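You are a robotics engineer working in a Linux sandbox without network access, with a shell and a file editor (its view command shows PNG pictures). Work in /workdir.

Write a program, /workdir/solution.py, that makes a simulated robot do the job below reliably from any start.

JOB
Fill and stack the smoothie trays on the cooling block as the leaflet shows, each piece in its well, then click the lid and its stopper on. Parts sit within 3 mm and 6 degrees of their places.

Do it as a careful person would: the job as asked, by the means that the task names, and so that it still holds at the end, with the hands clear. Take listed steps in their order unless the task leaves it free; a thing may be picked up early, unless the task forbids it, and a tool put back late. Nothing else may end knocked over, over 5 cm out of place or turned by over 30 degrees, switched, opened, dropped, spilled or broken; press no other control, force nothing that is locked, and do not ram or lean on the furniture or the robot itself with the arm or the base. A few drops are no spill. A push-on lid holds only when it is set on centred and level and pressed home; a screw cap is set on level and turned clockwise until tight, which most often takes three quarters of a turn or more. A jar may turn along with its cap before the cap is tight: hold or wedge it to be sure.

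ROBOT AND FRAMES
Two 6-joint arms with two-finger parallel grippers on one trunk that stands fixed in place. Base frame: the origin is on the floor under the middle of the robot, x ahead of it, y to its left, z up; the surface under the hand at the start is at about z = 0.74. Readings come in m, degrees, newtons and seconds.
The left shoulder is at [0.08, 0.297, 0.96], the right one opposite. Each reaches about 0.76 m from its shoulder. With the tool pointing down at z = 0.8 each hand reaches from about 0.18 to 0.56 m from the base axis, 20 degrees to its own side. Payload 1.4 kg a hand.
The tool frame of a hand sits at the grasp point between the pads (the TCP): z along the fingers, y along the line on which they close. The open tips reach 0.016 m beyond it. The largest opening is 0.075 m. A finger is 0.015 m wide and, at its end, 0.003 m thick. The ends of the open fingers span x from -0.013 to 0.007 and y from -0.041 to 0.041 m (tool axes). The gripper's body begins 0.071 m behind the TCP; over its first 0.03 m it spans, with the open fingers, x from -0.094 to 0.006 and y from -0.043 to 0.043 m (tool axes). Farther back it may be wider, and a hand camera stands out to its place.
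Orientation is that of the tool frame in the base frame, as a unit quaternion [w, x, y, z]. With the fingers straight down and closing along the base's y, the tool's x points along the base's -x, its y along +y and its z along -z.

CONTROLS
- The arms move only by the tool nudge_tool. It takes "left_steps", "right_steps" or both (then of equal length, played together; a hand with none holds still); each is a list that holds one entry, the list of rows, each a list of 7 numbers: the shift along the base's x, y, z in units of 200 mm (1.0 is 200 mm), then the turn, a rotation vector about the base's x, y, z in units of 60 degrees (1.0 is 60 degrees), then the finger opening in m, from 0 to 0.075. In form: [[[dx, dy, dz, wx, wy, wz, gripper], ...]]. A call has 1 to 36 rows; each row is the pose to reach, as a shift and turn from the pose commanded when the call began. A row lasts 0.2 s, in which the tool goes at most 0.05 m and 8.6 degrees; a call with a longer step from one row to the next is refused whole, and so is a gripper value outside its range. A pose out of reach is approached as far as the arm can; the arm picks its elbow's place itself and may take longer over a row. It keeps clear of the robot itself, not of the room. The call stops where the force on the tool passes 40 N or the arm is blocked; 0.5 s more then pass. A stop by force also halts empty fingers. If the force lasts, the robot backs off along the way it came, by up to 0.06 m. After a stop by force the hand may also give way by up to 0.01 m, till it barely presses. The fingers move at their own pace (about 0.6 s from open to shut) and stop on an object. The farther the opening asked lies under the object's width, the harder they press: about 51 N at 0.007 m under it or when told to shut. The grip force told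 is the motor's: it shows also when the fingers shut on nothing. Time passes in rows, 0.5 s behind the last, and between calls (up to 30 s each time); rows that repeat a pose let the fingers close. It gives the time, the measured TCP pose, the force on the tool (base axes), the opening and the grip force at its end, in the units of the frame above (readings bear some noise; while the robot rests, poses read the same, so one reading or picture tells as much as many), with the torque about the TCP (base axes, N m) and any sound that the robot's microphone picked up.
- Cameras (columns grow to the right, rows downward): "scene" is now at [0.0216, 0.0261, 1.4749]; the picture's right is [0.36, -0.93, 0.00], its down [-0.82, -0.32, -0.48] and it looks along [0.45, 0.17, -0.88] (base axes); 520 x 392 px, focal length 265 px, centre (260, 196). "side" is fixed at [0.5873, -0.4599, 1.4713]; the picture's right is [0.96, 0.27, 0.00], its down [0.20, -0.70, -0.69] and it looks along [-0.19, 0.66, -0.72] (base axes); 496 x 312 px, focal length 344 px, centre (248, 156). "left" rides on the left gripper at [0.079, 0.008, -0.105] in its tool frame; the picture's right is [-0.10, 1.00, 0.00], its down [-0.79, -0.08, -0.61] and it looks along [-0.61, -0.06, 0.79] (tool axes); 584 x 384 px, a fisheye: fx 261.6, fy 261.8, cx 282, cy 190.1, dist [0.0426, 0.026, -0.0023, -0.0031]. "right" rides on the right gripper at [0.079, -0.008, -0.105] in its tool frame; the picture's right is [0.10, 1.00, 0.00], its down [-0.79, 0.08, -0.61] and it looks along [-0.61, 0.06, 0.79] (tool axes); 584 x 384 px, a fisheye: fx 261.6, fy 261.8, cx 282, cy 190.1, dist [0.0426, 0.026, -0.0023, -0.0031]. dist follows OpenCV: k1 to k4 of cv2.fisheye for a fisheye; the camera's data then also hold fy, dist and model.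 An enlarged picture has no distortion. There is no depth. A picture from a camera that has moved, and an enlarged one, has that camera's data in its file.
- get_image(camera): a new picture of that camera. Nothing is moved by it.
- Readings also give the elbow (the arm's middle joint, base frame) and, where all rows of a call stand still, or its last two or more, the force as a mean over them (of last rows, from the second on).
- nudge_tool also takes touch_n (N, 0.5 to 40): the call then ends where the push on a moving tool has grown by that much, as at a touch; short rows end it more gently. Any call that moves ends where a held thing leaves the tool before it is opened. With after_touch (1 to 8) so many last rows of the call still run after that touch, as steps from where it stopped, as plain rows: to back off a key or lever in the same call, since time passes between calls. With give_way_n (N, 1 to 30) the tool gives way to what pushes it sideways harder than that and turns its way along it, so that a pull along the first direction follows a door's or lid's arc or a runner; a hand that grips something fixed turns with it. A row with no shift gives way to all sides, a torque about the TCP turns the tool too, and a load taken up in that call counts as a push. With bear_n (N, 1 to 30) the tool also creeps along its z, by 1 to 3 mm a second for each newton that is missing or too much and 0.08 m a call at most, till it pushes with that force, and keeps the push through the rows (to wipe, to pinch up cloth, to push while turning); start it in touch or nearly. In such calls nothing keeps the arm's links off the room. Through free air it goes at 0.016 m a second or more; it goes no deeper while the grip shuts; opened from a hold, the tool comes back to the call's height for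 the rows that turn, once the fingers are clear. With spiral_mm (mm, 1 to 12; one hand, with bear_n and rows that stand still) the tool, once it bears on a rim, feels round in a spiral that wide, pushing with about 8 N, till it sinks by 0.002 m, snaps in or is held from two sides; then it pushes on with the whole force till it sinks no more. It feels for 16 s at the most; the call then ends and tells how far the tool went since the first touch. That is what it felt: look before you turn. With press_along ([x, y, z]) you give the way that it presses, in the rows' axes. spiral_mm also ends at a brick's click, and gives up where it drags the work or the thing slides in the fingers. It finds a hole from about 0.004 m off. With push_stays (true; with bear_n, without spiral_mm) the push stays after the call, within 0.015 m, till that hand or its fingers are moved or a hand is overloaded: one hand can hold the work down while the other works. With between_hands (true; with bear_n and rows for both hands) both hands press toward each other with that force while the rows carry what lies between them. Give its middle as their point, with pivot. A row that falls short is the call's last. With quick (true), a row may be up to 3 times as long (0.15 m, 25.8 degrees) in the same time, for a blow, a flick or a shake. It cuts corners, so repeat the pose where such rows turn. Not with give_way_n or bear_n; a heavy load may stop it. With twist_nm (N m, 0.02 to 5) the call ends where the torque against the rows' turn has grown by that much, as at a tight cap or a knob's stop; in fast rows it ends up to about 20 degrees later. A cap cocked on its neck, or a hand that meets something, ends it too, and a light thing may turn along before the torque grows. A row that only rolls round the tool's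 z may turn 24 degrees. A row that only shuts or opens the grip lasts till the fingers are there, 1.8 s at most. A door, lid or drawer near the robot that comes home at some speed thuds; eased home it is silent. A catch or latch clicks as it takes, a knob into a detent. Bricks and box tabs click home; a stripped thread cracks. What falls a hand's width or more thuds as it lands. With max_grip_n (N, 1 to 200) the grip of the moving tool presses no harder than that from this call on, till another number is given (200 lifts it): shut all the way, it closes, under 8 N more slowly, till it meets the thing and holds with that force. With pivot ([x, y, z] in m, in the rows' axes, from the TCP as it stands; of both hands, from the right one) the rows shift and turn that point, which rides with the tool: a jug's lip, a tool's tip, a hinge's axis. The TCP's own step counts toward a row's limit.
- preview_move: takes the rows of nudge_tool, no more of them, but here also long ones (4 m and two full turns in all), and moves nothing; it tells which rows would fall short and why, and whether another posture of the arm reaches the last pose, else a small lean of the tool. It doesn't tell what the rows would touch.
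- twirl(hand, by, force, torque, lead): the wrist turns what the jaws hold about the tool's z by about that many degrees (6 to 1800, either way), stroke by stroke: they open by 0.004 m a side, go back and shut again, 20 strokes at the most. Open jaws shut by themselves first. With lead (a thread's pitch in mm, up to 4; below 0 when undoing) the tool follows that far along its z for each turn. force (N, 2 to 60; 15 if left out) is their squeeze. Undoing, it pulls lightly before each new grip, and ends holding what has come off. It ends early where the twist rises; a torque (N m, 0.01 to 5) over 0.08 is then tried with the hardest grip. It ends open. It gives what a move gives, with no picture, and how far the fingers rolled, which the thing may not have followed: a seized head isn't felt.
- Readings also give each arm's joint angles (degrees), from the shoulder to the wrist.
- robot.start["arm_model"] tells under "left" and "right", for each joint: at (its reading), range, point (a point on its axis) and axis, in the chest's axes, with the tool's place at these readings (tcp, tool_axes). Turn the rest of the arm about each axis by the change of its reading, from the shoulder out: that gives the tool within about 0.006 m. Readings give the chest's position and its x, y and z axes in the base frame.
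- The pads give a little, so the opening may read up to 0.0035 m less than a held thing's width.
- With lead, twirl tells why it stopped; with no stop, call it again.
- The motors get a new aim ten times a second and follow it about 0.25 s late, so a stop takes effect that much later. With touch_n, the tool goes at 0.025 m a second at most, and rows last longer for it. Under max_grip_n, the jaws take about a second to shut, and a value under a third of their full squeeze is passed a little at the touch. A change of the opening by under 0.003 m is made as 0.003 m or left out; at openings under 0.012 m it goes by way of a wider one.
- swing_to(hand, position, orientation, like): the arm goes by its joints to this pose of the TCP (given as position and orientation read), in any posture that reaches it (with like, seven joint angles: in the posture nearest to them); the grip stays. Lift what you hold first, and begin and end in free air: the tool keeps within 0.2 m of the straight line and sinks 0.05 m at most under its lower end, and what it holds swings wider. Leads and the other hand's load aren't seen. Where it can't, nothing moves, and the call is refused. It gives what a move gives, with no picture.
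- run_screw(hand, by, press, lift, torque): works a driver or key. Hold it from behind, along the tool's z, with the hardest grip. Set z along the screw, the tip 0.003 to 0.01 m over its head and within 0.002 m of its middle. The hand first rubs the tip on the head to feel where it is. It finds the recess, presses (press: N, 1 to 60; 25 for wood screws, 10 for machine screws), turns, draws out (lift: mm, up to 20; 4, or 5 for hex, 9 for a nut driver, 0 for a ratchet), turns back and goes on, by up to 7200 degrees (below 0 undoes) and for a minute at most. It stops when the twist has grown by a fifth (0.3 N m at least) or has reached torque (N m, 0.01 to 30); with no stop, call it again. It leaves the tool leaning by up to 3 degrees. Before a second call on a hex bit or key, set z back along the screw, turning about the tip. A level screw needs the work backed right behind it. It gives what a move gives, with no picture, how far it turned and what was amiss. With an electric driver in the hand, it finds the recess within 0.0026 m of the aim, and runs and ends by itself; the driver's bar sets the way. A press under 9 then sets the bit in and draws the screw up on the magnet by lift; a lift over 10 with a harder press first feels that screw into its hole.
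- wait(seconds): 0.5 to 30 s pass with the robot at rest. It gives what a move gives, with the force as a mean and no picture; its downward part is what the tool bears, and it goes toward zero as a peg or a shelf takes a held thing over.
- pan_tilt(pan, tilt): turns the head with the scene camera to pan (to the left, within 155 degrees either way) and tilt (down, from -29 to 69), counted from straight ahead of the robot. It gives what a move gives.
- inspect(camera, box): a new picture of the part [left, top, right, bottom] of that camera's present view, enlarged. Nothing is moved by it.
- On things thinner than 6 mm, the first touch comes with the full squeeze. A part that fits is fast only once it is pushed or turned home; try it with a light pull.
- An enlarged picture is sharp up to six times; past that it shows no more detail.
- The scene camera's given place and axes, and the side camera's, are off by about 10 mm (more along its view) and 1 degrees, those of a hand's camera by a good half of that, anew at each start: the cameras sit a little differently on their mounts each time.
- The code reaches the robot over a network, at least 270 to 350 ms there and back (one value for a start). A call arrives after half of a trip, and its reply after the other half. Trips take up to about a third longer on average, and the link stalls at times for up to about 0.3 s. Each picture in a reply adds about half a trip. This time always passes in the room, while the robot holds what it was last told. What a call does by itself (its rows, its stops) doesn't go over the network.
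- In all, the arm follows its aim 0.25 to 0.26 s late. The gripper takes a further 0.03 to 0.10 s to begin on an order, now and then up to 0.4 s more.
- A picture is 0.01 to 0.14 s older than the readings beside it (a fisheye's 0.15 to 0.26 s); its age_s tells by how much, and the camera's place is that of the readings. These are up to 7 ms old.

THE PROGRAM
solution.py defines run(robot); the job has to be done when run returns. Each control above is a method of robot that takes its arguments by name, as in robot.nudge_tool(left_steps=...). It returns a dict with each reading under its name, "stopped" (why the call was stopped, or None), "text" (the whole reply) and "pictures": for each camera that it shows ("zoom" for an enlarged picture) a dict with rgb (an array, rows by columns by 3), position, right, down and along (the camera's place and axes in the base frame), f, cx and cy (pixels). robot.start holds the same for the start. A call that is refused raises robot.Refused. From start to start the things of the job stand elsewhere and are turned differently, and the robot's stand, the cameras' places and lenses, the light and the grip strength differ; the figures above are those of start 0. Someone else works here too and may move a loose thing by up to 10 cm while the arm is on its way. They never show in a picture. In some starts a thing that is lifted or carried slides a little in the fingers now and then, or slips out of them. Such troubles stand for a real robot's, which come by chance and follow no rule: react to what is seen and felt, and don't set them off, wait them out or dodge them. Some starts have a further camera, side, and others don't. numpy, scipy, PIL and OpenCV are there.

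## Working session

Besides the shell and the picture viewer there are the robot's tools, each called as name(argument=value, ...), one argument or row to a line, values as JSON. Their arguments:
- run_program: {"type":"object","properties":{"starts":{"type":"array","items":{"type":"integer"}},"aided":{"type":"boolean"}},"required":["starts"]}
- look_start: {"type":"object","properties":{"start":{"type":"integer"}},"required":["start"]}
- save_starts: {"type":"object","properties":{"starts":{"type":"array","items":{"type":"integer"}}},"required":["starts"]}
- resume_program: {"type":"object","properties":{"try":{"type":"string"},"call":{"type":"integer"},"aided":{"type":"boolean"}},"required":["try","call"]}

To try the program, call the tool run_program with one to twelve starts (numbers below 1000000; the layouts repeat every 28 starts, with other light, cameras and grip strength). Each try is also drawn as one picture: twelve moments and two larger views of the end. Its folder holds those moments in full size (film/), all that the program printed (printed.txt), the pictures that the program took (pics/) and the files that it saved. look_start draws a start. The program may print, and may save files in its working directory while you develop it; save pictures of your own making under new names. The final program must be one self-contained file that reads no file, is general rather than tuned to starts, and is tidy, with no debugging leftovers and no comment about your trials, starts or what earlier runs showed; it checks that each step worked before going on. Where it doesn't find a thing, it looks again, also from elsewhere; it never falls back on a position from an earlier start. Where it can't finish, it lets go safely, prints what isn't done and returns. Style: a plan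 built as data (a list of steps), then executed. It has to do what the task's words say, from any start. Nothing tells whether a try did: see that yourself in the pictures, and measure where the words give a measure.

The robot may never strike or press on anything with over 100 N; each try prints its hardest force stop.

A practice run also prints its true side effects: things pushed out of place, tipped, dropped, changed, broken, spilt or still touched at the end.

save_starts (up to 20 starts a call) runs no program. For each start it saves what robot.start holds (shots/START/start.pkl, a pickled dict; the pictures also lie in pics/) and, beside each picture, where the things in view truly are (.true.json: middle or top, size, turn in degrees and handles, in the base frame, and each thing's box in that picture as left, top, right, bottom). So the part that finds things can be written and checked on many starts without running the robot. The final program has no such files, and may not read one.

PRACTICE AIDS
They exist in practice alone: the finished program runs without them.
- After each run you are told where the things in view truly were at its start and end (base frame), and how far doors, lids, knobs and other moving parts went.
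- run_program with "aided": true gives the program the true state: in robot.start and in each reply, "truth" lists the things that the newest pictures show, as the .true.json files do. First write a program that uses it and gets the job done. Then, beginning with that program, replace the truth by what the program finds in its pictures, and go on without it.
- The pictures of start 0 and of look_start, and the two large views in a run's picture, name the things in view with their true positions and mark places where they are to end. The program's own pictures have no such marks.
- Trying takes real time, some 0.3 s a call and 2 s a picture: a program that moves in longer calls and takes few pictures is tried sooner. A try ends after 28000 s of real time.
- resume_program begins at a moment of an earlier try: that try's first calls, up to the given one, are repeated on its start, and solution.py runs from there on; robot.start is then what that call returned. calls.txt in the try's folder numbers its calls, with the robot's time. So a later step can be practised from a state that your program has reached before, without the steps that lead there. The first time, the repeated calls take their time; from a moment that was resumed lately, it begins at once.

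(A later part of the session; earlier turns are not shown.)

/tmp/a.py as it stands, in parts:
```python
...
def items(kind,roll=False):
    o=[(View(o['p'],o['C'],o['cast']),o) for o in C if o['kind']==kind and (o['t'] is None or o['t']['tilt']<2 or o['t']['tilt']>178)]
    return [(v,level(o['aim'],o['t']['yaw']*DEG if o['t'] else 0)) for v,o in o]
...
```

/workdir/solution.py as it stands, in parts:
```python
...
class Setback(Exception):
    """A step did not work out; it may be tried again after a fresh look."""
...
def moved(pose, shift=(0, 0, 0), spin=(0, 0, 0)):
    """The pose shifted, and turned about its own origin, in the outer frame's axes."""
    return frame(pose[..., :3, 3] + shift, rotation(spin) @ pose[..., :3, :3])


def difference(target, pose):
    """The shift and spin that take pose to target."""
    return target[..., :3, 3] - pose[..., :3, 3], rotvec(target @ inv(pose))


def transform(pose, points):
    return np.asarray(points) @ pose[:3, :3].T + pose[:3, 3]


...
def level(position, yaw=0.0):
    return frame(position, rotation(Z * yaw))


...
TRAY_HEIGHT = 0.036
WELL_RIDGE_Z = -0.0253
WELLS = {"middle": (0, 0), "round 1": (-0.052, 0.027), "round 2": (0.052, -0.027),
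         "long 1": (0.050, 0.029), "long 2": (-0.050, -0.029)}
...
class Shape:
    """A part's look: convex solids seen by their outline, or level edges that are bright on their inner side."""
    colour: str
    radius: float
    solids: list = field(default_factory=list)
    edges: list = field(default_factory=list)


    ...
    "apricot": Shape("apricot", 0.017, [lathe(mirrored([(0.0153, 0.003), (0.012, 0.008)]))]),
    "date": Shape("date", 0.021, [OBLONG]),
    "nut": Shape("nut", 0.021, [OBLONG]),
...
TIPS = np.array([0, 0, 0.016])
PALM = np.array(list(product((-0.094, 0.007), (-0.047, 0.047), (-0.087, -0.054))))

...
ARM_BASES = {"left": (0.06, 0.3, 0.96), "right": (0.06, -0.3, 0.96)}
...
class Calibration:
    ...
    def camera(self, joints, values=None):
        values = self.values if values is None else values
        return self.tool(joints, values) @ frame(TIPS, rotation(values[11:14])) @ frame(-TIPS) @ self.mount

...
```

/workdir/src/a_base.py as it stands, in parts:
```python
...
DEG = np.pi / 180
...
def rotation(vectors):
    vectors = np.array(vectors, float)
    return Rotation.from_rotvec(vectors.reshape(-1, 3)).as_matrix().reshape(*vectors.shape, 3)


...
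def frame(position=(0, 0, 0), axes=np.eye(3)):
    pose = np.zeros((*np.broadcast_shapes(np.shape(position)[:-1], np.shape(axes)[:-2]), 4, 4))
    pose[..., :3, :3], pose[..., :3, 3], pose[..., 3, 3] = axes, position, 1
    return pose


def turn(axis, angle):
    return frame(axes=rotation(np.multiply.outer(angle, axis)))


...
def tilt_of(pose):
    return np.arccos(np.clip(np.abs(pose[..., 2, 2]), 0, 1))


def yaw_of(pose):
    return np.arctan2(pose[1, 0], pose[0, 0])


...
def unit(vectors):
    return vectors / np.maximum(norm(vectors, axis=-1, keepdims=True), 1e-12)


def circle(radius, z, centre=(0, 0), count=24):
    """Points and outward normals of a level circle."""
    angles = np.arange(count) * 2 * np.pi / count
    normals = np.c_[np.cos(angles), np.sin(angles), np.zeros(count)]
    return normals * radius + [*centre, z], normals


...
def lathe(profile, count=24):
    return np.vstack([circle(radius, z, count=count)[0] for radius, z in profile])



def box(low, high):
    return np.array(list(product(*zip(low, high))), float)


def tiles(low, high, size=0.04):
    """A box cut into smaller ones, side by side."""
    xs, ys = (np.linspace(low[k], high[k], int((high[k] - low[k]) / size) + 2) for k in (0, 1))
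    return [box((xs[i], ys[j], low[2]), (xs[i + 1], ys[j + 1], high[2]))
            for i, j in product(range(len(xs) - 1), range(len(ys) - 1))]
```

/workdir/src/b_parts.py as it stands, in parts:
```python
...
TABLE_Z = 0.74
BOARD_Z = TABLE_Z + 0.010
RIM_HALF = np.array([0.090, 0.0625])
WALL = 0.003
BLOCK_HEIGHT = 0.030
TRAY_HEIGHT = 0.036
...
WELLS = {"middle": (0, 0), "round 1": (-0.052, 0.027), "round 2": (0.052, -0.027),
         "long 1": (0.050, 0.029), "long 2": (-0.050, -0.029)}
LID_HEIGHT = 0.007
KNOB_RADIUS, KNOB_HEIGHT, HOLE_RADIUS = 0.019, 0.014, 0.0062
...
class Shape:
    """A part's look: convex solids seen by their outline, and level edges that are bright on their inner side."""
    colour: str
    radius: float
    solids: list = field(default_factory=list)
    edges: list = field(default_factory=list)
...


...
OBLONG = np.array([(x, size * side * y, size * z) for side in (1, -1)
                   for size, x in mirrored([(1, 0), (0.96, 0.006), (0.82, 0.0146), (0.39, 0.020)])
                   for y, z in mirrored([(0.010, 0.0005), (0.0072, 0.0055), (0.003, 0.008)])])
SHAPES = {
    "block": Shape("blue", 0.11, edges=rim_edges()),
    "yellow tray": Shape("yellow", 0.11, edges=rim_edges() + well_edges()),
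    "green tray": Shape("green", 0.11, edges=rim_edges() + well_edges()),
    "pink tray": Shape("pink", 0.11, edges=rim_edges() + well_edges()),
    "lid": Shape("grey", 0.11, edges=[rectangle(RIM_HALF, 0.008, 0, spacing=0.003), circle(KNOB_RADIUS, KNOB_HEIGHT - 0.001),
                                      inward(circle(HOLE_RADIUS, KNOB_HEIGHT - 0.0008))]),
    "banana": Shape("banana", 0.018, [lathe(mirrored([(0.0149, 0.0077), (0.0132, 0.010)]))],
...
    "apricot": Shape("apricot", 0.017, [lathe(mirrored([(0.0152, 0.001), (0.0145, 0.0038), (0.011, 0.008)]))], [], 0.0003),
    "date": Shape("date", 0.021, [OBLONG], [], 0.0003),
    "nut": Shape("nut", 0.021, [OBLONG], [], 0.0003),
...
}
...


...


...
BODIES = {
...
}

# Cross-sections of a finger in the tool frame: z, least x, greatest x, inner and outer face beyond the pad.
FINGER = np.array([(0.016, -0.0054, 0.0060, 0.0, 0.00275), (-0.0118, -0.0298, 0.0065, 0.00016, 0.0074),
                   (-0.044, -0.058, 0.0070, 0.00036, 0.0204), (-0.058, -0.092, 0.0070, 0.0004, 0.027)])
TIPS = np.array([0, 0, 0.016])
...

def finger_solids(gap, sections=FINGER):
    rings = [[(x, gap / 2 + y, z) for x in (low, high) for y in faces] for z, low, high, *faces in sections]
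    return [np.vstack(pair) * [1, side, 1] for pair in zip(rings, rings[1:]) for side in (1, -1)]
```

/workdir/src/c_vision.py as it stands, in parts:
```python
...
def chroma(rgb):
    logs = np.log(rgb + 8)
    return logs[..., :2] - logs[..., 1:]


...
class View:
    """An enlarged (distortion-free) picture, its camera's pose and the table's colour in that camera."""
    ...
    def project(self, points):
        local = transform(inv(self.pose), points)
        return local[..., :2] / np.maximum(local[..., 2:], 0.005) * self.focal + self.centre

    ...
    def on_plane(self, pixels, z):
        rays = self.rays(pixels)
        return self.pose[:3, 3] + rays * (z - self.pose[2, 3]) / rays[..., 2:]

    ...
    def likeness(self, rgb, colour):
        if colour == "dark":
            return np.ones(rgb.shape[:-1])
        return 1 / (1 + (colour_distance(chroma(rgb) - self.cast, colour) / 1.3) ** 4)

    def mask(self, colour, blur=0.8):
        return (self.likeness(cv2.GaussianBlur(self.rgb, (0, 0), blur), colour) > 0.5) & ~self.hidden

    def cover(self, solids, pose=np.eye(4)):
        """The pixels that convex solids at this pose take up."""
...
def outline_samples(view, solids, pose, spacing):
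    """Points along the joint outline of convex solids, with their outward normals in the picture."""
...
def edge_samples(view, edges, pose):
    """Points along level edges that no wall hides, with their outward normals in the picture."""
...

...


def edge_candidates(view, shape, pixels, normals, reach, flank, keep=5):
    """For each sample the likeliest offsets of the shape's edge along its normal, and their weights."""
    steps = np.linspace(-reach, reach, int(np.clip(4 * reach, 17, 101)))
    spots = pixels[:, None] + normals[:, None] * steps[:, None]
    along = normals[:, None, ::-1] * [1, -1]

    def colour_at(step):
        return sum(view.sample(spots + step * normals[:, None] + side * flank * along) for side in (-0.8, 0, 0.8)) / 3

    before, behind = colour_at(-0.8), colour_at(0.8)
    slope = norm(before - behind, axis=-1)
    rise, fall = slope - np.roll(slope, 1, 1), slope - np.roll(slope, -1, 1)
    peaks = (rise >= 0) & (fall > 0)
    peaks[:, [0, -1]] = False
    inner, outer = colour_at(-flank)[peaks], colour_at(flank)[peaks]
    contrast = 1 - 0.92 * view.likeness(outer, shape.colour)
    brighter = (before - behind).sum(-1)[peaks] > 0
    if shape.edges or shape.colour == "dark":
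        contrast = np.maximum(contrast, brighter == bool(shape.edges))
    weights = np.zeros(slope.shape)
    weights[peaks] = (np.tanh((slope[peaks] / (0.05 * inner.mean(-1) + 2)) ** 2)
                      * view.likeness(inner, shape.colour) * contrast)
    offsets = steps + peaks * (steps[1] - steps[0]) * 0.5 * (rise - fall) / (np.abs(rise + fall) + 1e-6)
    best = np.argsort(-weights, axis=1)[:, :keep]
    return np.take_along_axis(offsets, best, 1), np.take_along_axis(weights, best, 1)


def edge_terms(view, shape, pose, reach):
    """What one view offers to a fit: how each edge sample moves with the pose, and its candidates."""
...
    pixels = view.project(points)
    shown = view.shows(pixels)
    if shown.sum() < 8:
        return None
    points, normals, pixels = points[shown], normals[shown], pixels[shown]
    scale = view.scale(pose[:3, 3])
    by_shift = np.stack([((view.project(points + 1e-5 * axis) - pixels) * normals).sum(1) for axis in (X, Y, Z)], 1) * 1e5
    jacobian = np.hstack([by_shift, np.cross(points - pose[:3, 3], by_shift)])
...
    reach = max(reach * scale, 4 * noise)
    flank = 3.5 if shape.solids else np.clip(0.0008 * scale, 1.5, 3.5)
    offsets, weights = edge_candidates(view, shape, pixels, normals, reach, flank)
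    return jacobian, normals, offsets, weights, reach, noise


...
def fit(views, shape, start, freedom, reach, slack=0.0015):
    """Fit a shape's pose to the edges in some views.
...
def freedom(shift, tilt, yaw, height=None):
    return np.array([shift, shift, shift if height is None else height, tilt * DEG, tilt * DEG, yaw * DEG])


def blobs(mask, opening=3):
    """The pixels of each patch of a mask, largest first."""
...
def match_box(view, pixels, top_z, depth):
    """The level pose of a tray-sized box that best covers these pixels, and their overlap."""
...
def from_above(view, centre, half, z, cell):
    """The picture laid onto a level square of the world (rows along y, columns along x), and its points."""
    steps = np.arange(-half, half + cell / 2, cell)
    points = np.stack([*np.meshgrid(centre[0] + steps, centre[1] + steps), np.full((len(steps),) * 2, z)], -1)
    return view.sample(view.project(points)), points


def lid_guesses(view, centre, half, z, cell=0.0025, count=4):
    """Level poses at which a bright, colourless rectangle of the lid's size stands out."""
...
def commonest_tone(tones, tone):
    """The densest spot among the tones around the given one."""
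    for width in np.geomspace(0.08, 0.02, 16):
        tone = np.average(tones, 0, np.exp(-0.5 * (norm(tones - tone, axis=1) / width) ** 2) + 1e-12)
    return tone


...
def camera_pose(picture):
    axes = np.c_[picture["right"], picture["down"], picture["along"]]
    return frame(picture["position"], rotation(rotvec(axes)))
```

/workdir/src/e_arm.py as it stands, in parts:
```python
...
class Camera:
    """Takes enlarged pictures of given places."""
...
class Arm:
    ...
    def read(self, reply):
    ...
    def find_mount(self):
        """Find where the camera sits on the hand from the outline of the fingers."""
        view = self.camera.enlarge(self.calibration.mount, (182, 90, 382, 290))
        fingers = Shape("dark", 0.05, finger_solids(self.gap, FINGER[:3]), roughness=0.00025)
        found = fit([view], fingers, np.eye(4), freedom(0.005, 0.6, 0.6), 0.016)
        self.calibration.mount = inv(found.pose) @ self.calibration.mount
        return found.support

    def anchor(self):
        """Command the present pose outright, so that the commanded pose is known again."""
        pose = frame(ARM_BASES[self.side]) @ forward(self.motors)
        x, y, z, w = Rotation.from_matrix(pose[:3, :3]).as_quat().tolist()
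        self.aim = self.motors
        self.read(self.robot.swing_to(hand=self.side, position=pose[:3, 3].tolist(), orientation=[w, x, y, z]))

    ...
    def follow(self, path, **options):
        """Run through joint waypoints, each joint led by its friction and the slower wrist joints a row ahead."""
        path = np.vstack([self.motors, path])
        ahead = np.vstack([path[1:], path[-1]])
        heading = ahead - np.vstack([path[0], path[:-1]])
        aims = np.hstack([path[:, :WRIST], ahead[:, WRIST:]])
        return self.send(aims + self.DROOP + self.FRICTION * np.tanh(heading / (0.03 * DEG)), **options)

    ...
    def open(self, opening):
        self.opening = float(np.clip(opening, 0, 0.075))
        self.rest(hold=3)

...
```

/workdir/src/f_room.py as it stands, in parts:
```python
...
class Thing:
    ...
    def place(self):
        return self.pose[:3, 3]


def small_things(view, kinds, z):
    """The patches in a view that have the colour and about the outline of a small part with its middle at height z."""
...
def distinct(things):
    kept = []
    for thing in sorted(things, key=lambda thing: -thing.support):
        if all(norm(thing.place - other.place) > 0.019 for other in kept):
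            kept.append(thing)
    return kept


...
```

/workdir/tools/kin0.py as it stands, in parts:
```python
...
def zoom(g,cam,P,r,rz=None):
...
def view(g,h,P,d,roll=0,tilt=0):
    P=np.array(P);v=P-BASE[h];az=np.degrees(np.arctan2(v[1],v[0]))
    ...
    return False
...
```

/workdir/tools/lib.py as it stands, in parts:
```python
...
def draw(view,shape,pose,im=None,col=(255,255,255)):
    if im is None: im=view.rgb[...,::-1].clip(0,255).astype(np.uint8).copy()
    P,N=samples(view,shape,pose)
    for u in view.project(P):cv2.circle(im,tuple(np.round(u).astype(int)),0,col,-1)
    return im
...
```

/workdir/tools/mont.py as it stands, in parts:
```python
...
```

View /workdir/v/a.png

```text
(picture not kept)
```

```bash
cd /workdir; python3 - <<'E'
p='src/c_vision.py';s=open(p).read()
s=s.replace('''def edge_candidates(''','''def samples(view, shape, pose):
    if not shape.solids:
        return edge_samples(view, shape.edges, pose)
    found = [outline_samples(view, shape.solids, pose, 0.0012)]
    facing = unit(view.pose[:3, 3] - pose[:3, 3]) @ pose[:3, 2]
    if shape.edges and abs(facing) > 0.35:
        found.append(edge_samples(view, shape.edges, pose @ turn(X, np.pi * (facing < 0))))
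    return [np.vstack(part) for part in zip(*found)]


def edge_candidates(''')
s=s.replace('''    if shape.edges:
        points, normals = edge_samples(view, shape.edges, pose)
    else:
        points, normals = outline_samples(view, shape.solids, pose, 0.0012)
''','''    points, normals = samples(view, shape, pose)
''')
s=s.replace("noise = max(0.5, scale * (0.00015 if shape.edges else 0.00025))","noise = max(0.5, scale * shape.roughness)")
s=s.replace("np.clip(0.0008 * scale, 1.5, 3.5) if shape.edges else 3.5","3.5 if shape.solids else np.clip(0.0008 * scale, 1.5, 3.5)")
open(p,'w').write(s)
p='src/b_parts.py';s=open(p).read()
s=s.replace('''seen by their outline, or level edges''','''seen by their outline, and level edges''')
s=s.replace('''    edges: list = field(default_factory=list)
''','''    edges: list = field(default_factory=list)
    roughness: float = 0.00018
''')
s=s.replace('''(0.0132, 0.010)]))]),''','''(0.0132, 0.010)]))],
                    [circle(0.0148, 0.0077, count=40), circle(0.0132, 0.010, count=60)], 0.0004),''')
s=s.replace("(0.011, 0.008)]))]),","(0.011, 0.008)]))], [], 0.0003),").replace("[OBLONG]),","[OBLONG], [], 0.0003),")
s=s.replace("WELL_RIDGE_Z = -0.0253\n","TRAY_PITCH = 0.033\nWELL_RIDGE_Z, WELL_FLOOR_Z = -0.0253, -0.030\n")
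s=s.replace('''
# Cross-sections of a finger''','''TRAYS = ("yellow tray", "green tray", "pink tray")
PIECES = ("banana", "apricot", "date", "nut")
SMALL = (*PIECES, "stopper")
ROUND = ("banana", "apricot", "stopper")


def tray_body(height, floor_z):
    (long, short), body = RIM_HALF, tiles((*-RIM_HALF, -height), (*RIM_HALF, floor_z))
    walls = tiles((-long, short - WALL, floor_z), (long, short, 0)) + tiles((long - WALL, -short, floor_z), (long, short, 0))
    return body + walls + [wall * [-1, -1, 1] for wall in walls]


# The room that each part takes up, as convex solids.
BODIES = {
    **{kind: SHAPES[kind].solids for kind in PIECES},
    **{kind: tray_body(TRAY_HEIGHT, WELL_FLOOR_Z) for kind in TRAYS},
    "block": tray_body(BLOCK_HEIGHT, -0.003),
    "lid": tiles((*-RIM_HALF, -LID_HEIGHT), (*RIM_HALF, 0)) + [lathe([(KNOB_RADIUS, 0), (KNOB_RADIUS, KNOB_HEIGHT)])],
    "stopper": SHAPES["stopper"].solids + [lathe([(0.005, -0.0085), (0.006, 0)])],
    "holder": [lathe([(0.011, -0.004), (0.011, 0.004)])],
}

# Cross-sections of a finger''')
s=s.replace("PALM = np.array(list(product((-0.094, 0.007), (-0.047, 0.047), (-0.087, -0.054))))","PALM = box((-0.094, -0.047, -0.087), (0.007, 0.047, -0.054))")
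open(p,'w').write(s)
p='src/e_arm.py';s=open(p).read()
s=s.replace("finger_solids(self.gap, FINGER[:3]))","finger_solids(self.gap, FINGER[:3]), roughness=0.00025)")
open(p,'w').write(s)
p='tools/lib.py';s=open(p).read()
s=s.replace("edge_samples(view,shape.edges,pose) if shape.edges else outline_samples(view,shape.solids,pose,.0012)","samples(view,shape,pose)")
open(p,'w').write(s)
E
cat >> src/f_room.py <<'E'


def drop_of(kind, poses):
    """How far a part's lowest point lies under its origin."""
    return -(poses[..., 2, :3] @ np.vstack(BODIES[kind]).T).min(-1)


def around(place, radius):
    return circle(radius, 0, count=12)[0] + place


def resting_pose(views, thing, floors, reach):
    """Fit a small part, lying flat on one of the floors if the pictures allow that, else leaning or on its side."""
    kind, shape = thing.kind, SHAPES[thing.kind]

    def attempt(place, axes, height, loose, reach):
        start = frame(views[0].on_plane(views[0].project(place), height), axes[:3, :3])
        return fit(views, shape, start, loose, reach, slack=0.003)

    def best(fits):
        return max(fits, key=lambda found: found.support)

    upright = turn(Z, yaw_of(thing.pose))
    flat = best(attempt(thing.place, upright, floor + drop_of(kind, upright), freedom(0.01, 0.3, 20, 0.0007), reach)
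                for floor in floors)
    if flat.support > (0.62 if len(floors) == 1 else 0.72):
        return flat
    if kind in ROUND:
        spins = np.vstack([circle(angle * DEG, 0, count=count)[0] for angle, count in ((0, 1), (30, 5), (90, 7))])
    else:
        spins = np.array([(0, 0, 0), (64, 0, 0), (-64, 0, 0), (0, 25, 0), (0, -25, 0)]) * DEG
    tilted = best(attempt(flat.pose[:3, 3], axes, min(floors) + 0.002 + drop_of(kind, axes), freedom(0.005, 12, 20, 0.003), 0.005)
                  for axes in [*(flat.pose @ frame(axes=rotation(spins))), thing.pose])
    return tilted if tilted.support > flat.support + 0.05 else flat
E
tools/r <<'E'
from lib import *
out=pickle.load(open('/tmp/close.pkl','rb'));S=pickle.load(open('/tmp/scenes.pkl','rb'));t0=time.time();R={}
for o in out:
    v=View(o['p'],o['C'],o['cast']);v.hidden=ndimage.binary_dilation(v.cover(finger_solids(.075)+[PALM],o['tool']),iterations=6);k=o['kind']
    T=distinct(small_things(v,[k],o['aim'][2]))
    if not T:print('none',o['s'],k);continue
    t=o['t'];z=t['foot_top_z'][0] if t else 0
    fl=[round(z,2)] if t and t['tilt']<3 else [.74,.75]
    f=resting_pose([v],T[0],fl,.006)
    if t and t['tilt']>3 or tilt_of(f.pose)>5*DEG:print(o['s'],k,t and t['tilt'],round(tilt_of(f.pose)/DEG),round(f.support,2),(f.pose[:3,3]-o['aim'])*1e3)
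    else:R.setdefault(k,[]).append([T[0].support,f.support,*(f.pose[:3,3]-o['aim'])*1e3])
for k,r in R.items():r=np.array(r);print(k,len(r),np.percentile(r[:,0],[0,50]),np.percentile(r[:,1],[0,20,50]),r[:,2:].mean(0),r[:,2:].std(0))
print(time.time()-t0,len(out))
E
```

```text
1 apricot 38 18 0.74 [-0.03 -1.04 -0.28]
1 apricot 38 40 0.78 [-1.61 -0.86 -0.91]
1 nut 36 23 0.42 [1.29 5.14 0.02]
1 nut 36 12 0.72 [ 4.39  4.55 -4.39]
10 banana 101 79 0.88 [0.73 1.57 2.09]
10 banana 101 78 0.85 [0.67 0.65 2.44]
11 banana 25 22 0.82 [-6.05  0.92 -4.75]
11 banana 25 26 0.83 [-5.25 -0.39 -2.83]
12 nut 64 35 0.71 [ 1.49 -2.21 -1.4 ]
12 nut 64 81 0.89 [ 1.75  1.49 -0.84]
12 banana 24 27 0.78 [ 0.45  1.03 -1.16]
12 banana 24 26 0.73 [-0.31  0.06 -0.57]
15 banana 25 26 0.75 [ 0.75 -0.77  0.32]
15 banana 25 28 0.74 [ 1.41  1.03 -0.47]
15 apricot 22 35 0.8 [-0.21  1.55  1.72]
15 apricot 22 27 0.79 [0.93 1.41 0.3 ]
2 apricot 28 23 0.76 [-1.21  1.34  0.02]
2 apricot 28 30 0.8 [-1.95  0.57 -0.85]
21 date 116 0 0.1 [-14.34   3.89   9.06]
21 date 116 67 0.76 [-1.    0.53 -0.34]
21 banana 101 79 0.92 [-1.14  0.78  1.24]
21 banana 101 78 0.94 [-1.6   1.01  2.06]
23 date 64 0 0.74 [ 0.48  1.94 -1.23]
23 date 64 69 0.84 [-0.49  1.29  1.69]
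23 banana 27 28 0.8 [ 0.31 -0.66 -0.78]
23 banana 27 28 0.85 [-0.36  1.32 -0.85]
23 apricot 24 13 0.78 [-0.42  1.3   0.03]
23 apricot 24 28 0.78 [-0.99  1.12  0.96]
26 nut 116 64 0.7 [ 1.31 -1.51  1.33]
26 nut 116 75 0.65 [-0.04  0.44  1.26]
none 26 banana
26 banana 101 78 0.82 [-1.35  1.37  2.25]
26 banana 101 76 0.69 [0.33 1.73 2.66]
none 26 banana
26 apricot 28 34 0.74 [-0.92  2.3   0.04]
26 apricot 28 33 0.75 [-0.55  2.07 -0.28]
7 nut 64 76 0.87 [ 0.59  5.2  -0.12]
7 nut 64 7 0.7 [ 0.94  5.82 -2.9 ]
7 date 0 15 0.79 [-3.37  6.91  0.09]
8 banana 79 82 0.61 [0.78 1.72 0.37]
8 banana 79 80 0.74 [-2.39  0.8   1.63]
8 apricot 36 8 0.75 [-0.87  1.33 -1.67]
8 apricot 36 43 0.82 [-1.18 -0.02 -0.7 ]
stopper 24 [0.66 0.79] [0.6  0.64 0.71] [  5.72  -2.19 -12.85] [6.2  3.93 8.53]
banana 28 [0.74 0.81] [0.63 0.65 0.68] [ 1.01  1.01 -0.72] [11.07  2.24  0.61]
apricot 10 [0.94 0.96] [0.63 0.7  0.71] [-2.24  0.42 -0.63] [2.04 1.17 0.42]
nut 10 [0.93 0.94] [0.6  0.66 0.69] [-0.83  0.82  0.2 ] [1.67 0.73 0.26]
date 5 [0.87 0.88] [0.58 0.59 0.64] [-1.9   1.71 -0.33] [1.03 2.68 0.25]
27.58539080619812 120
```

```bash
cd /workdir; cat >> src/f_room.py <<'E'


def holder_in(view, board, things):
    """The stopper's wooden ring, told from the wooden board by its dark hole."""
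    cell = 0.001
    rgb, points = from_above(view, board[:3, 3], 0.17, BOARD_Z + 0.008, cell)
    radii = norm(np.mgrid[-13:14, -13:14], axis=0)
    ring = ((radii > 6.5) & (radii < 10.8)).astype(np.float32)
    match = np.pad(cv2.matchTemplate(rgb.mean(-1), ring, cv2.TM_CCOEFF_NORMED), 13)
    match *= cv2.blur(view.likeness(rgb, "wood"), (15, 15)) > 0.5
    best = np.unravel_index(match.argmax(), match.shape)
    return [Thing("holder", level(points[best] - 0.004 * Z), match[best])] if match[best] > 0.45 else []


class Room:
    """What stands where on the table, as the head camera sees it."""

    def __init__(self, robot):
        self.robot, self.camera = robot, Camera(robot, "scene")
        self.things, self.stacked = [], ["block"]
        self.board, self.table_edge, self.overview, self.stack_view = None, 0.0, None, None
        self.misalignment = np.eye(4)
        self.turn_head(*HEAD_POSES[0])

    def turn_head(self, pan, tilt):
        self.robot.pan_tilt(pan=pan, tilt=tilt)
        self.head = camera_pose(self.robot.get_image(camera="scene")["pictures"]["scene"])

    def look(self, points):
        return self.camera.look(self.head @ self.misalignment, points)

    def all(self, *kinds):
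        return [thing for thing in self.things if thing.kind in kinds]

    def the(self, kind):
        if not self.all(kind):
            raise Setback(f"the {kind} is not in sight")
        return self.all(kind)[0]

    @property
    def top(self):
        return self.the(self.stacked[-1])

    def level_camera(self):
        """Correct the camera's height and tilt so that the rims lie level at their known heights."""
        rims = self.all("block", *TRAYS)
        corners = transform(np.array([rim.pose for rim in rims]), box((*-RIM_HALF, 0), (*RIM_HALF, 0)))
        heights = np.array([[USUAL_TOP[rim.kind]] for rim in rims])
        eye = self.head @ self.misalignment

        def correction(values):
            return moved(eye, values[0] * Z, (*values[1:], 0)) @ inv(eye)

        def errors(values):
            return (transform(correction(values), corners)[..., 2] - heights).ravel() / 0.0005

        values = np.zeros(3)
        for loss in ("soft_l1", "cauchy"):
            values = least_squares(errors, values, loss=loss, x_scale=0.01).x
        self.misalignment = inv(self.head) @ correction(values) @ eye
        self.things = []

    def find_flat(self, kind, view, zoom):
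        """Find the block, a tray or the lid in a view, and refine it in a closer one unless it stands as before."""
        shape, known = SHAPES[kind], self.all(kind)
        if known:
            again = fit([view], shape, known[0].pose, freedom(0.003, 0.1, 2, 0.0003), 0.004)
            shift, spin = difference(again.pose, known[0].pose)
            if again.support > 0.3 and norm(shift) + shape.radius * norm(spin) < 0.0015:
                return known
        heights = {USUAL_TOP[kind]} | {round(thing.place[2], 2) for thing in known}
        if known and kind not in self.stacked:
            heights |= {round(top.place[2] + drop_of(kind, np.eye(4)), 2) for top in self.all(self.stacked[-1])}
        guesses = [thing.pose for thing in known]
        for z in heights:
            if kind == "lid":
                guesses += lid_guesses(view, (0.45, 0.0), 0.45, z)
            else:
                depth = z - TABLE_Z if kind == "block" else TRAY_HEIGHT
                guesses += [match_box(view, pixels, z, depth)[0] for pixels in blobs(view.mask(shape.colour))[:2]]
        rough = [fit([view], shape, guess, freedom(0.01, 1.5, 5, 0.006), 0.012) for guess in guesses]
        for guess in sorted(rough, key=lambda found: -found.support)[:2]:
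            close = zoom(around(guess.pose[:3, 3], 0.125))
            found = fit([close], shape, guess.pose, freedom(0.01, 3, 3, 0.015), 0.008)
            if found.support > 0.4:
                return [Thing(kind, found.pose, found.support)]
        return []

    def find_board(self):
        """The pose of the board that holds the pieces, and the table's near edge."""
        rgb, points = from_above(self.overview, (0.5, 0.0), 0.45, BOARD_Z, 0.003)
        wood = ndimage.binary_closing(self.overview.likeness(rgb, "wood") > 0.5)
        patches = [patch for patch in blobs(wood) if len(patch) > 2000]
        if patches:
            patch = min(patches, key=lambda patch: patch[:, 1].mean())
            centre, sides, degrees = cv2.minAreaRect(points[patch[:, 1], patch[:, 0], :2].astype(np.float32))
            if self.board is None or norm(np.sort(sides)[::-1] - 2 * BOARD_HALF) < 0.012:
                self.board = level((*centre, BOARD_Z), (degrees + 90 * (sides[0] < sides[1])) * DEG)
        if self.board is None:
            raise Setback("the board with the pieces is not in sight")
        if not self.table_edge:
            xs, (x, y) = points[0, :, 0], self.board[:2, 3]
            brightness = np.median(rgb[np.abs(points[:, 0, 1] - y) < 0.25].mean(-1), 0)
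            self.table_edge = xs[(brightness < 0.6 * np.median(brightness[xs > x])) & (xs < x)].max(initial=PLATE_EDGE)

    def floors(self, place):
        """The heights of the surfaces that a small part at this place may rest on."""
        heights = [TABLE_Z]
        slabs = [(self.board, BOARD_HALF, 0)] + [(thing.pose, RIM_HALF, FLOOR_Z[thing.kind]) for thing in self.all(*FLOOR_Z)]
        for pose, half, floor in slabs:
            local = transform(inv(pose), place)[:2]
            inside = (half - np.abs(local)).min()
            if inside > -0.035:
                heights = heights * int(inside < 0.015) + [transform(pose, (*local, floor))[2]]
        return heights

    def find_small(self, view):
        """The small parts in a view, other than those on the stack."""
        hidden = view.hidden
        for thing in self.all("block", *TRAYS, self.stacked[-1]):
            view.hidden = view.hidden | view.cover([box((*-RIM_HALF - 0.002, TABLE_Z - thing.place[2]), (*RIM_HALF + 0.002, 0))], thing.pose)
        view.hidden = view.hidden | view.cover(LEAFLET, frame(self.board[:3, 3]))
        found, view.hidden = small_things(view, SMALL, BOARD_Z + 0.008), hidden
        for thing in found:
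            height = np.mean(self.floors(thing.place)).clip(0, BOARD_Z + LID_HEIGHT) + drop_of(thing.kind, thing.pose)
            thing.pose[:3, 3] = view.on_plane(view.project(thing.place), height)
        return [thing for thing in found if thing.place[0] > self.table_edge + 0.004]

    def find_on_stack(self):
        """Measure the top of the stack closely, and find the small parts that lie on it."""
        top = self.top
        view = self.stack_view = self.look(around(top.place - 0.01 * Z, 0.115))
        top.pose = fit([view], SHAPES[top.kind], top.pose, freedom(0.003, 1, 2), 0.004).pose
        floor, found = top.place[2] + FLOOR_Z[top.kind], []
        if top.kind != "block":
            view.hidden = ~view.cover([box((*-RIM_HALF + WALL, 0), (*RIM_HALF - WALL, 0))], top.pose)
            for thing in distinct(small_things(view, SMALL, floor + 0.009)):
                pose, support, _ = resting_pose([view], thing, [floor], 0.006)
                if thing.support > 0.4:
                    found.append(Thing(thing.kind, pose, 1 + support))
            view.hidden[:] = False
        return found

    def survey(self):
        """Look over the whole table; the arms have to be out of the way."""
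        view = self.overview = self.look(box((0.25, -0.38, TABLE_Z), (0.75, 0.78, TABLE_Z)))
        if self.board is None:
            tones = chroma(from_above(view, (0.55, 0.1), 0.3, TABLE_Z, 0.01)[0]).reshape(-1, 2)
            view.cast = self.camera.cast = commonest_tone(tones, view.cast)
        self.find_board()
        uncovered = [kind for kind in FLOOR_Z if kind not in self.stacked[:-1]]
        self.things = [thing for kind in uncovered for thing in self.find_flat(kind, view, self.look)]

    def survey_small(self):
        found = self.find_on_stack() + self.find_small(self.overview)
        for thing in found:
            thing.support *= 0.6
        for ahead in (-0.09, 0.11):
            view = self.look(box((-0.13, -0.2, 0), (0.13, 0.2, 0)) + self.board[:3, 3] + ahead * X)
            found += self.find_small(view) + holder_in(view, self.board, found)
        self.things += distinct(found)
E
cat >> src/b_parts.py <<'E'


# ---------------------------------------------------------------- the surroundings

BOARD_HALF = np.array([0.164, 0.144])
USUAL_TOP = {"block": TABLE_Z + BLOCK_HEIGHT, "lid": BOARD_Z + LID_HEIGHT, **dict.fromkeys(TRAYS, BOARD_Z + TRAY_HEIGHT)}
FLOOR_Z = {"block": -0.003, **dict.fromkeys(TRAYS, WELL_FLOOR_Z), "lid": 0.0}
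HEAD_POSES = [(12, 58), (-25, 55), (45, 55)]

# The plate that carries the arms, and the leaflet that leans back behind the board (from the board's middle).
PLATE_EDGE = 0.16
PLATE = box((-0.2, -0.42, TABLE_Z), (PLATE_EDGE, 0.42, 0.87))
LEAFLET = [box((0.185 + 0.54 * z, 0.05, z), (0.2 + 0.54 * z, 0.49, z + 0.02)) for z in np.arange(0, 0.3, 0.02)]
E
cat > tools/build.py <<'E'
# tools/r tools/build.py [dev.py ...] : concatenate src/ (+ optional dev files) into solution.py
import glob,sys
open('/workdir/solution.py','w').write('\n'.join(open(f).read() for f in sorted(glob.glob('/workdir/src/[a-z]_*.py'))+sys.argv[1:]))
E
cat > tools/rec.py <<'E'

import pickle,time,traceback
def _pack(r):
    r=dict(r);r['pictures']={k:{**p,'rgb':cv2.imencode('.png',p['rgb'])[1]} for k,p in r.get('pictures',{}).items()};return r
class Rec:
    def __init__(s,robot):s.r=robot;s.start=robot.start;s.Refused=robot.Refused;s.f=open('calls.pkl','wb');s.n=0;pickle.dump(('start',{},_pack(robot.start)),s.f);Rec.me=s
    def note(s,tag,**k):pickle.dump(('note',tag,k),s.f);s.f.flush()
    def __getattr__(s,n):
        def f(**k):
            r=getattr(s.r,n)(**k);s.n+=1;pickle.dump((n,k,_pack(r)),s.f);s.f.flush();return r
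        return f
E
cat > tools/x1.py <<'E'
def run(robot):
    robot=Rec(robot);arms=[Arm(robot,s) for s in ARM_BASES]
    for a in arms:a.anchor();a.follow([a.PARKED[a.side]])
    m=[a.find_mount() for a in arms]
    room=Room(robot);room.survey();room.level_camera();room.survey();room.survey_small()
    robot.note('room',things=[(t.kind,t.pose,t.support) for t in room.things],board=room.board,edge=room.table_edge,eye=room.head@room.misalignment,cast=room.camera.cast,m=m)
E
cat >> tools/lib.py <<'E'
def calls(d):
    f=open((d if d[0]=='/' else '/workdir/runs/'+d)+'/calls.pkl','rb');L=[]
    while 1:
        try:L.append(pickle.load(f))
        except Exception:return L
def unpack(r):
    r=dict(r);r['pictures']={k:{**p,'rgb':cv2.imdecode(p['rgb'],1)} for k,p in r.get('pictures',{}).items()};return r
class Replay:
    def __init__(s,L):s.L=[c for c in L if c[0]!='note'];s.start=unpack(s.L[0][2]);s.i=0
    def __getattr__(s,n):
        def f(**k):
            s.i+=1
            while s.L[s.i][0]!=n or s.L[s.i][1].get('camera')!=k.get('camera'):s.i+=1
            return unpack(s.L[s.i][2])
        return f
E
tools/r tools/build.py tools/rec.py tools/x1.py; python3 -c "import ast;ast.parse(open('solution.py').read())"; df -h /workdir /tmp | cat
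```

```text
Filesystem      Size  Used Avail Use% Mounted on
/dev/vda        252G  3.2G   78G   4% /
/dev/vda        252G  3.2G   78G   4% /
```

run_program(
  starts=[0,5],
  aided=true,
)

```text
start 0: the program ran to its end; ended at 29 s after 23 calls; force stops 0; side effects: none; picture: runs/012_start0/film.png
truly, at the start (base frame, m): cooling block middle [0.481, 0.289, 0.755], turned 6.0 degrees; yellow freezer tray middle [0.525, 0.67, 0.768], turned -90.0 degrees; banana round middle [0.382, -0.037, 0.76], turned 10.0 degrees; banana round middle [0.379, 0.021, 0.76], turned 13.0 degrees; banana round middle [0.433, 0.181, 0.75], turned 22.0 degrees; large date middle [0.577, -0.119, 0.758], turned -48.0 degrees; large date middle [0.435, 0.077, 0.758], turned 0.0 degrees; green freezer tray middle [0.49, 0.482, 0.768], turned 0.0 degrees; banana round middle [0.373, 0.18, 0.75], turned 97.0 degrees; dried apricot middle [0.275, -0.037, 0.752], turned -99.0 degrees; banana round middle [0.326, -0.09, 0.76], turned -16.0 degrees; brazil nut middle [0.433, 0.032, 0.758], turned 80.0 degrees; brazil nut middle [0.445, -0.025, 0.758], turned -106.0 degrees; pink freezer tray middle [0.365, 0.67, 0.768], turned -90.0 degrees; dried apricot middle [0.285, 0.185, 0.748], turned -95.0 degrees; banana round middle [0.326, -0.034, 0.76], turned -11.0 degrees
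truly, at the end (base frame, m): cooling block middle [0.481, 0.289, 0.755], turned 6.0 degrees; yellow freezer tray middle [0.525, 0.67, 0.768], turned -90.0 degrees; banana round middle [0.382, -0.037, 0.76], turned 10.0 degrees; banana round middle [0.379, 0.021, 0.76], turned 13.0 degrees; banana round middle [0.433, 0.181, 0.75], turned 22.0 degrees; large date middle [0.577, -0.119, 0.758], turned -48.0 degrees; large date middle [0.435, 0.077, 0.758], turned 0.0 degrees; green freezer tray middle [0.49, 0.482, 0.768], turned 0.0 degrees; banana round middle [0.373, 0.18, 0.75], turned 97.0 degrees; dried apricot middle [0.275, -0.037, 0.752], turned -99.0 degrees; banana round middle [0.326, -0.09, 0.76], turned -16.0 degrees; brazil nut middle [0.433, 0.032, 0.758], turned 80.0 degrees; brazil nut middle [0.445, -0.025, 0.758], turned -106.0 degrees; pink freezer tray middle [0.365, 0.67, 0.768], turned -90.0 degrees; dried apricot middle [0.285, 0.185, 0.748], turned -95.0 degrees; banana round middle [0.326, -0.034, 0.76], turned -11.0 degrees

start 5: the program crashed; ended at 2 s after 2 calls; force stops 0; side effects: none; picture: runs/012_start5/film.png
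truly, at the start (base frame, m): cooling block middle [0.511, 0.287, 0.755], turned -179.0 degrees; yellow freezer tray middle [0.636, 0.669, 0.768], turned -121.0 degrees; banana round middle [0.432, -0.037, 0.76], turned 10.0 degrees; banana round middle [0.429, 0.021, 0.76], turned 13.0 degrees; banana round middle [0.432, 0.078, 0.76], turned 11.0 degrees; large date middle [0.489, 0.004, 0.758], turned -170.0 degrees; large date middle [0.537, -0.066, 0.758], turned 115.0 degrees; green freezer tray middle [0.531, 0.441, 0.768], turned -8.0 degrees; banana round middle [0.432, 0.132, 0.76], turned 11.0 degrees; dried apricot middle [0.327, 0.02, 0.753], turned 120.0 degrees; banana round middle [0.323, -0.118, 0.755], turned 36.0 degrees; brazil nut middle [0.485, -0.09, 0.758], turned -1.0 degrees; brazil nut middle [0.486, -0.038, 0.758], turned 1.0 degrees; pink freezer tray middle [0.432, 0.673, 0.768], turned 109.0 degrees; dried apricot middle [0.374, 0.076, 0.758], turned -18.0 degrees; banana round middle [0.376, -0.034, 0.76], turned -11.0 degrees
truly, at the end (base frame, m): cooling block middle [0.511, 0.287, 0.755], turned -179.0 degrees; yellow freezer tray middle [0.636, 0.669, 0.768], turned -121.0 degrees; banana round middle [0.432, -0.037, 0.76], turned 10.0 degrees; banana round middle [0.429, 0.021, 0.76], turned 13.0 degrees; banana round middle [0.432, 0.078, 0.76], turned 11.0 degrees; large date middle [0.489, 0.004, 0.758], turned -170.0 degrees; large date middle [0.537, -0.066, 0.758], turned 115.0 degrees; green freezer tray middle [0.531, 0.441, 0.768], turned -8.0 degrees; banana round middle [0.432, 0.132, 0.76], turned 11.0 degrees; dried apricot middle [0.327, 0.02, 0.753], turned 120.0 degrees; banana round middle [0.323,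 -0.118, 0.755], turned 36.0 degrees; brazil nut middle [0.485, -0.09, 0.758], turned -1.0 degrees; brazil nut middle [0.486, -0.038, 0.758], turned 1.0 degrees; pink freezer tray middle [0.432, 0.673, 0.768], turned 109.0 degrees; dried apricot middle [0.374, 0.076, 0.758], turned -18.0 degrees; banana round middle [0.376, -0.034, 0.76], turned -11.0 degrees
Traceback (most recent call last):
  File "solution.py", line 1046, in run
    for a in arms:a.anchor();a.follow([a.PARKED[a.side]])
                             ~~~~~~~~^^^^^^^^^^^^^^^^^^^^
  File "solution.py", line 749, in follow
    return self.send(aims + self.DROOP + self.FRICTION * np.tanh(heading / (0.03 * DEG)), **options)
           ~~~~~~~~~^^^^^^^^^^^^^^^^^^^^^^^^^^^^^^^^^^^^^^^^^^^^^^^^^^^^^^^^^^^^^^^^^^^^^^^^^^^^^^^^
  File "solution.py", line 732, in send
    reply = self.nudge(*difference(forward(batch), forward(self.aim)), **options)
  File "solution.py", line 721, in nudge
    return self.read(self.robot.nudge_tool(**{f"{self.side}_steps": [rows.tolist()]}, **options))
                     ~~~~~~~~~~~~~~~~~~~~~^^^^^^^^^^^^^^^^^^^^^^^^^^^^^^^^^^^^^^^^^^^^^^^^^^^^^^
  File "solution.py", line 1041, in f
    r=getattr(s.r,n)(**k);s.n+=1;pickle.dump((n,k,_pack(r)),s.f);s.f.flush();return r
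Refused: 0.0751 is not a number from 0 to 0.075
```

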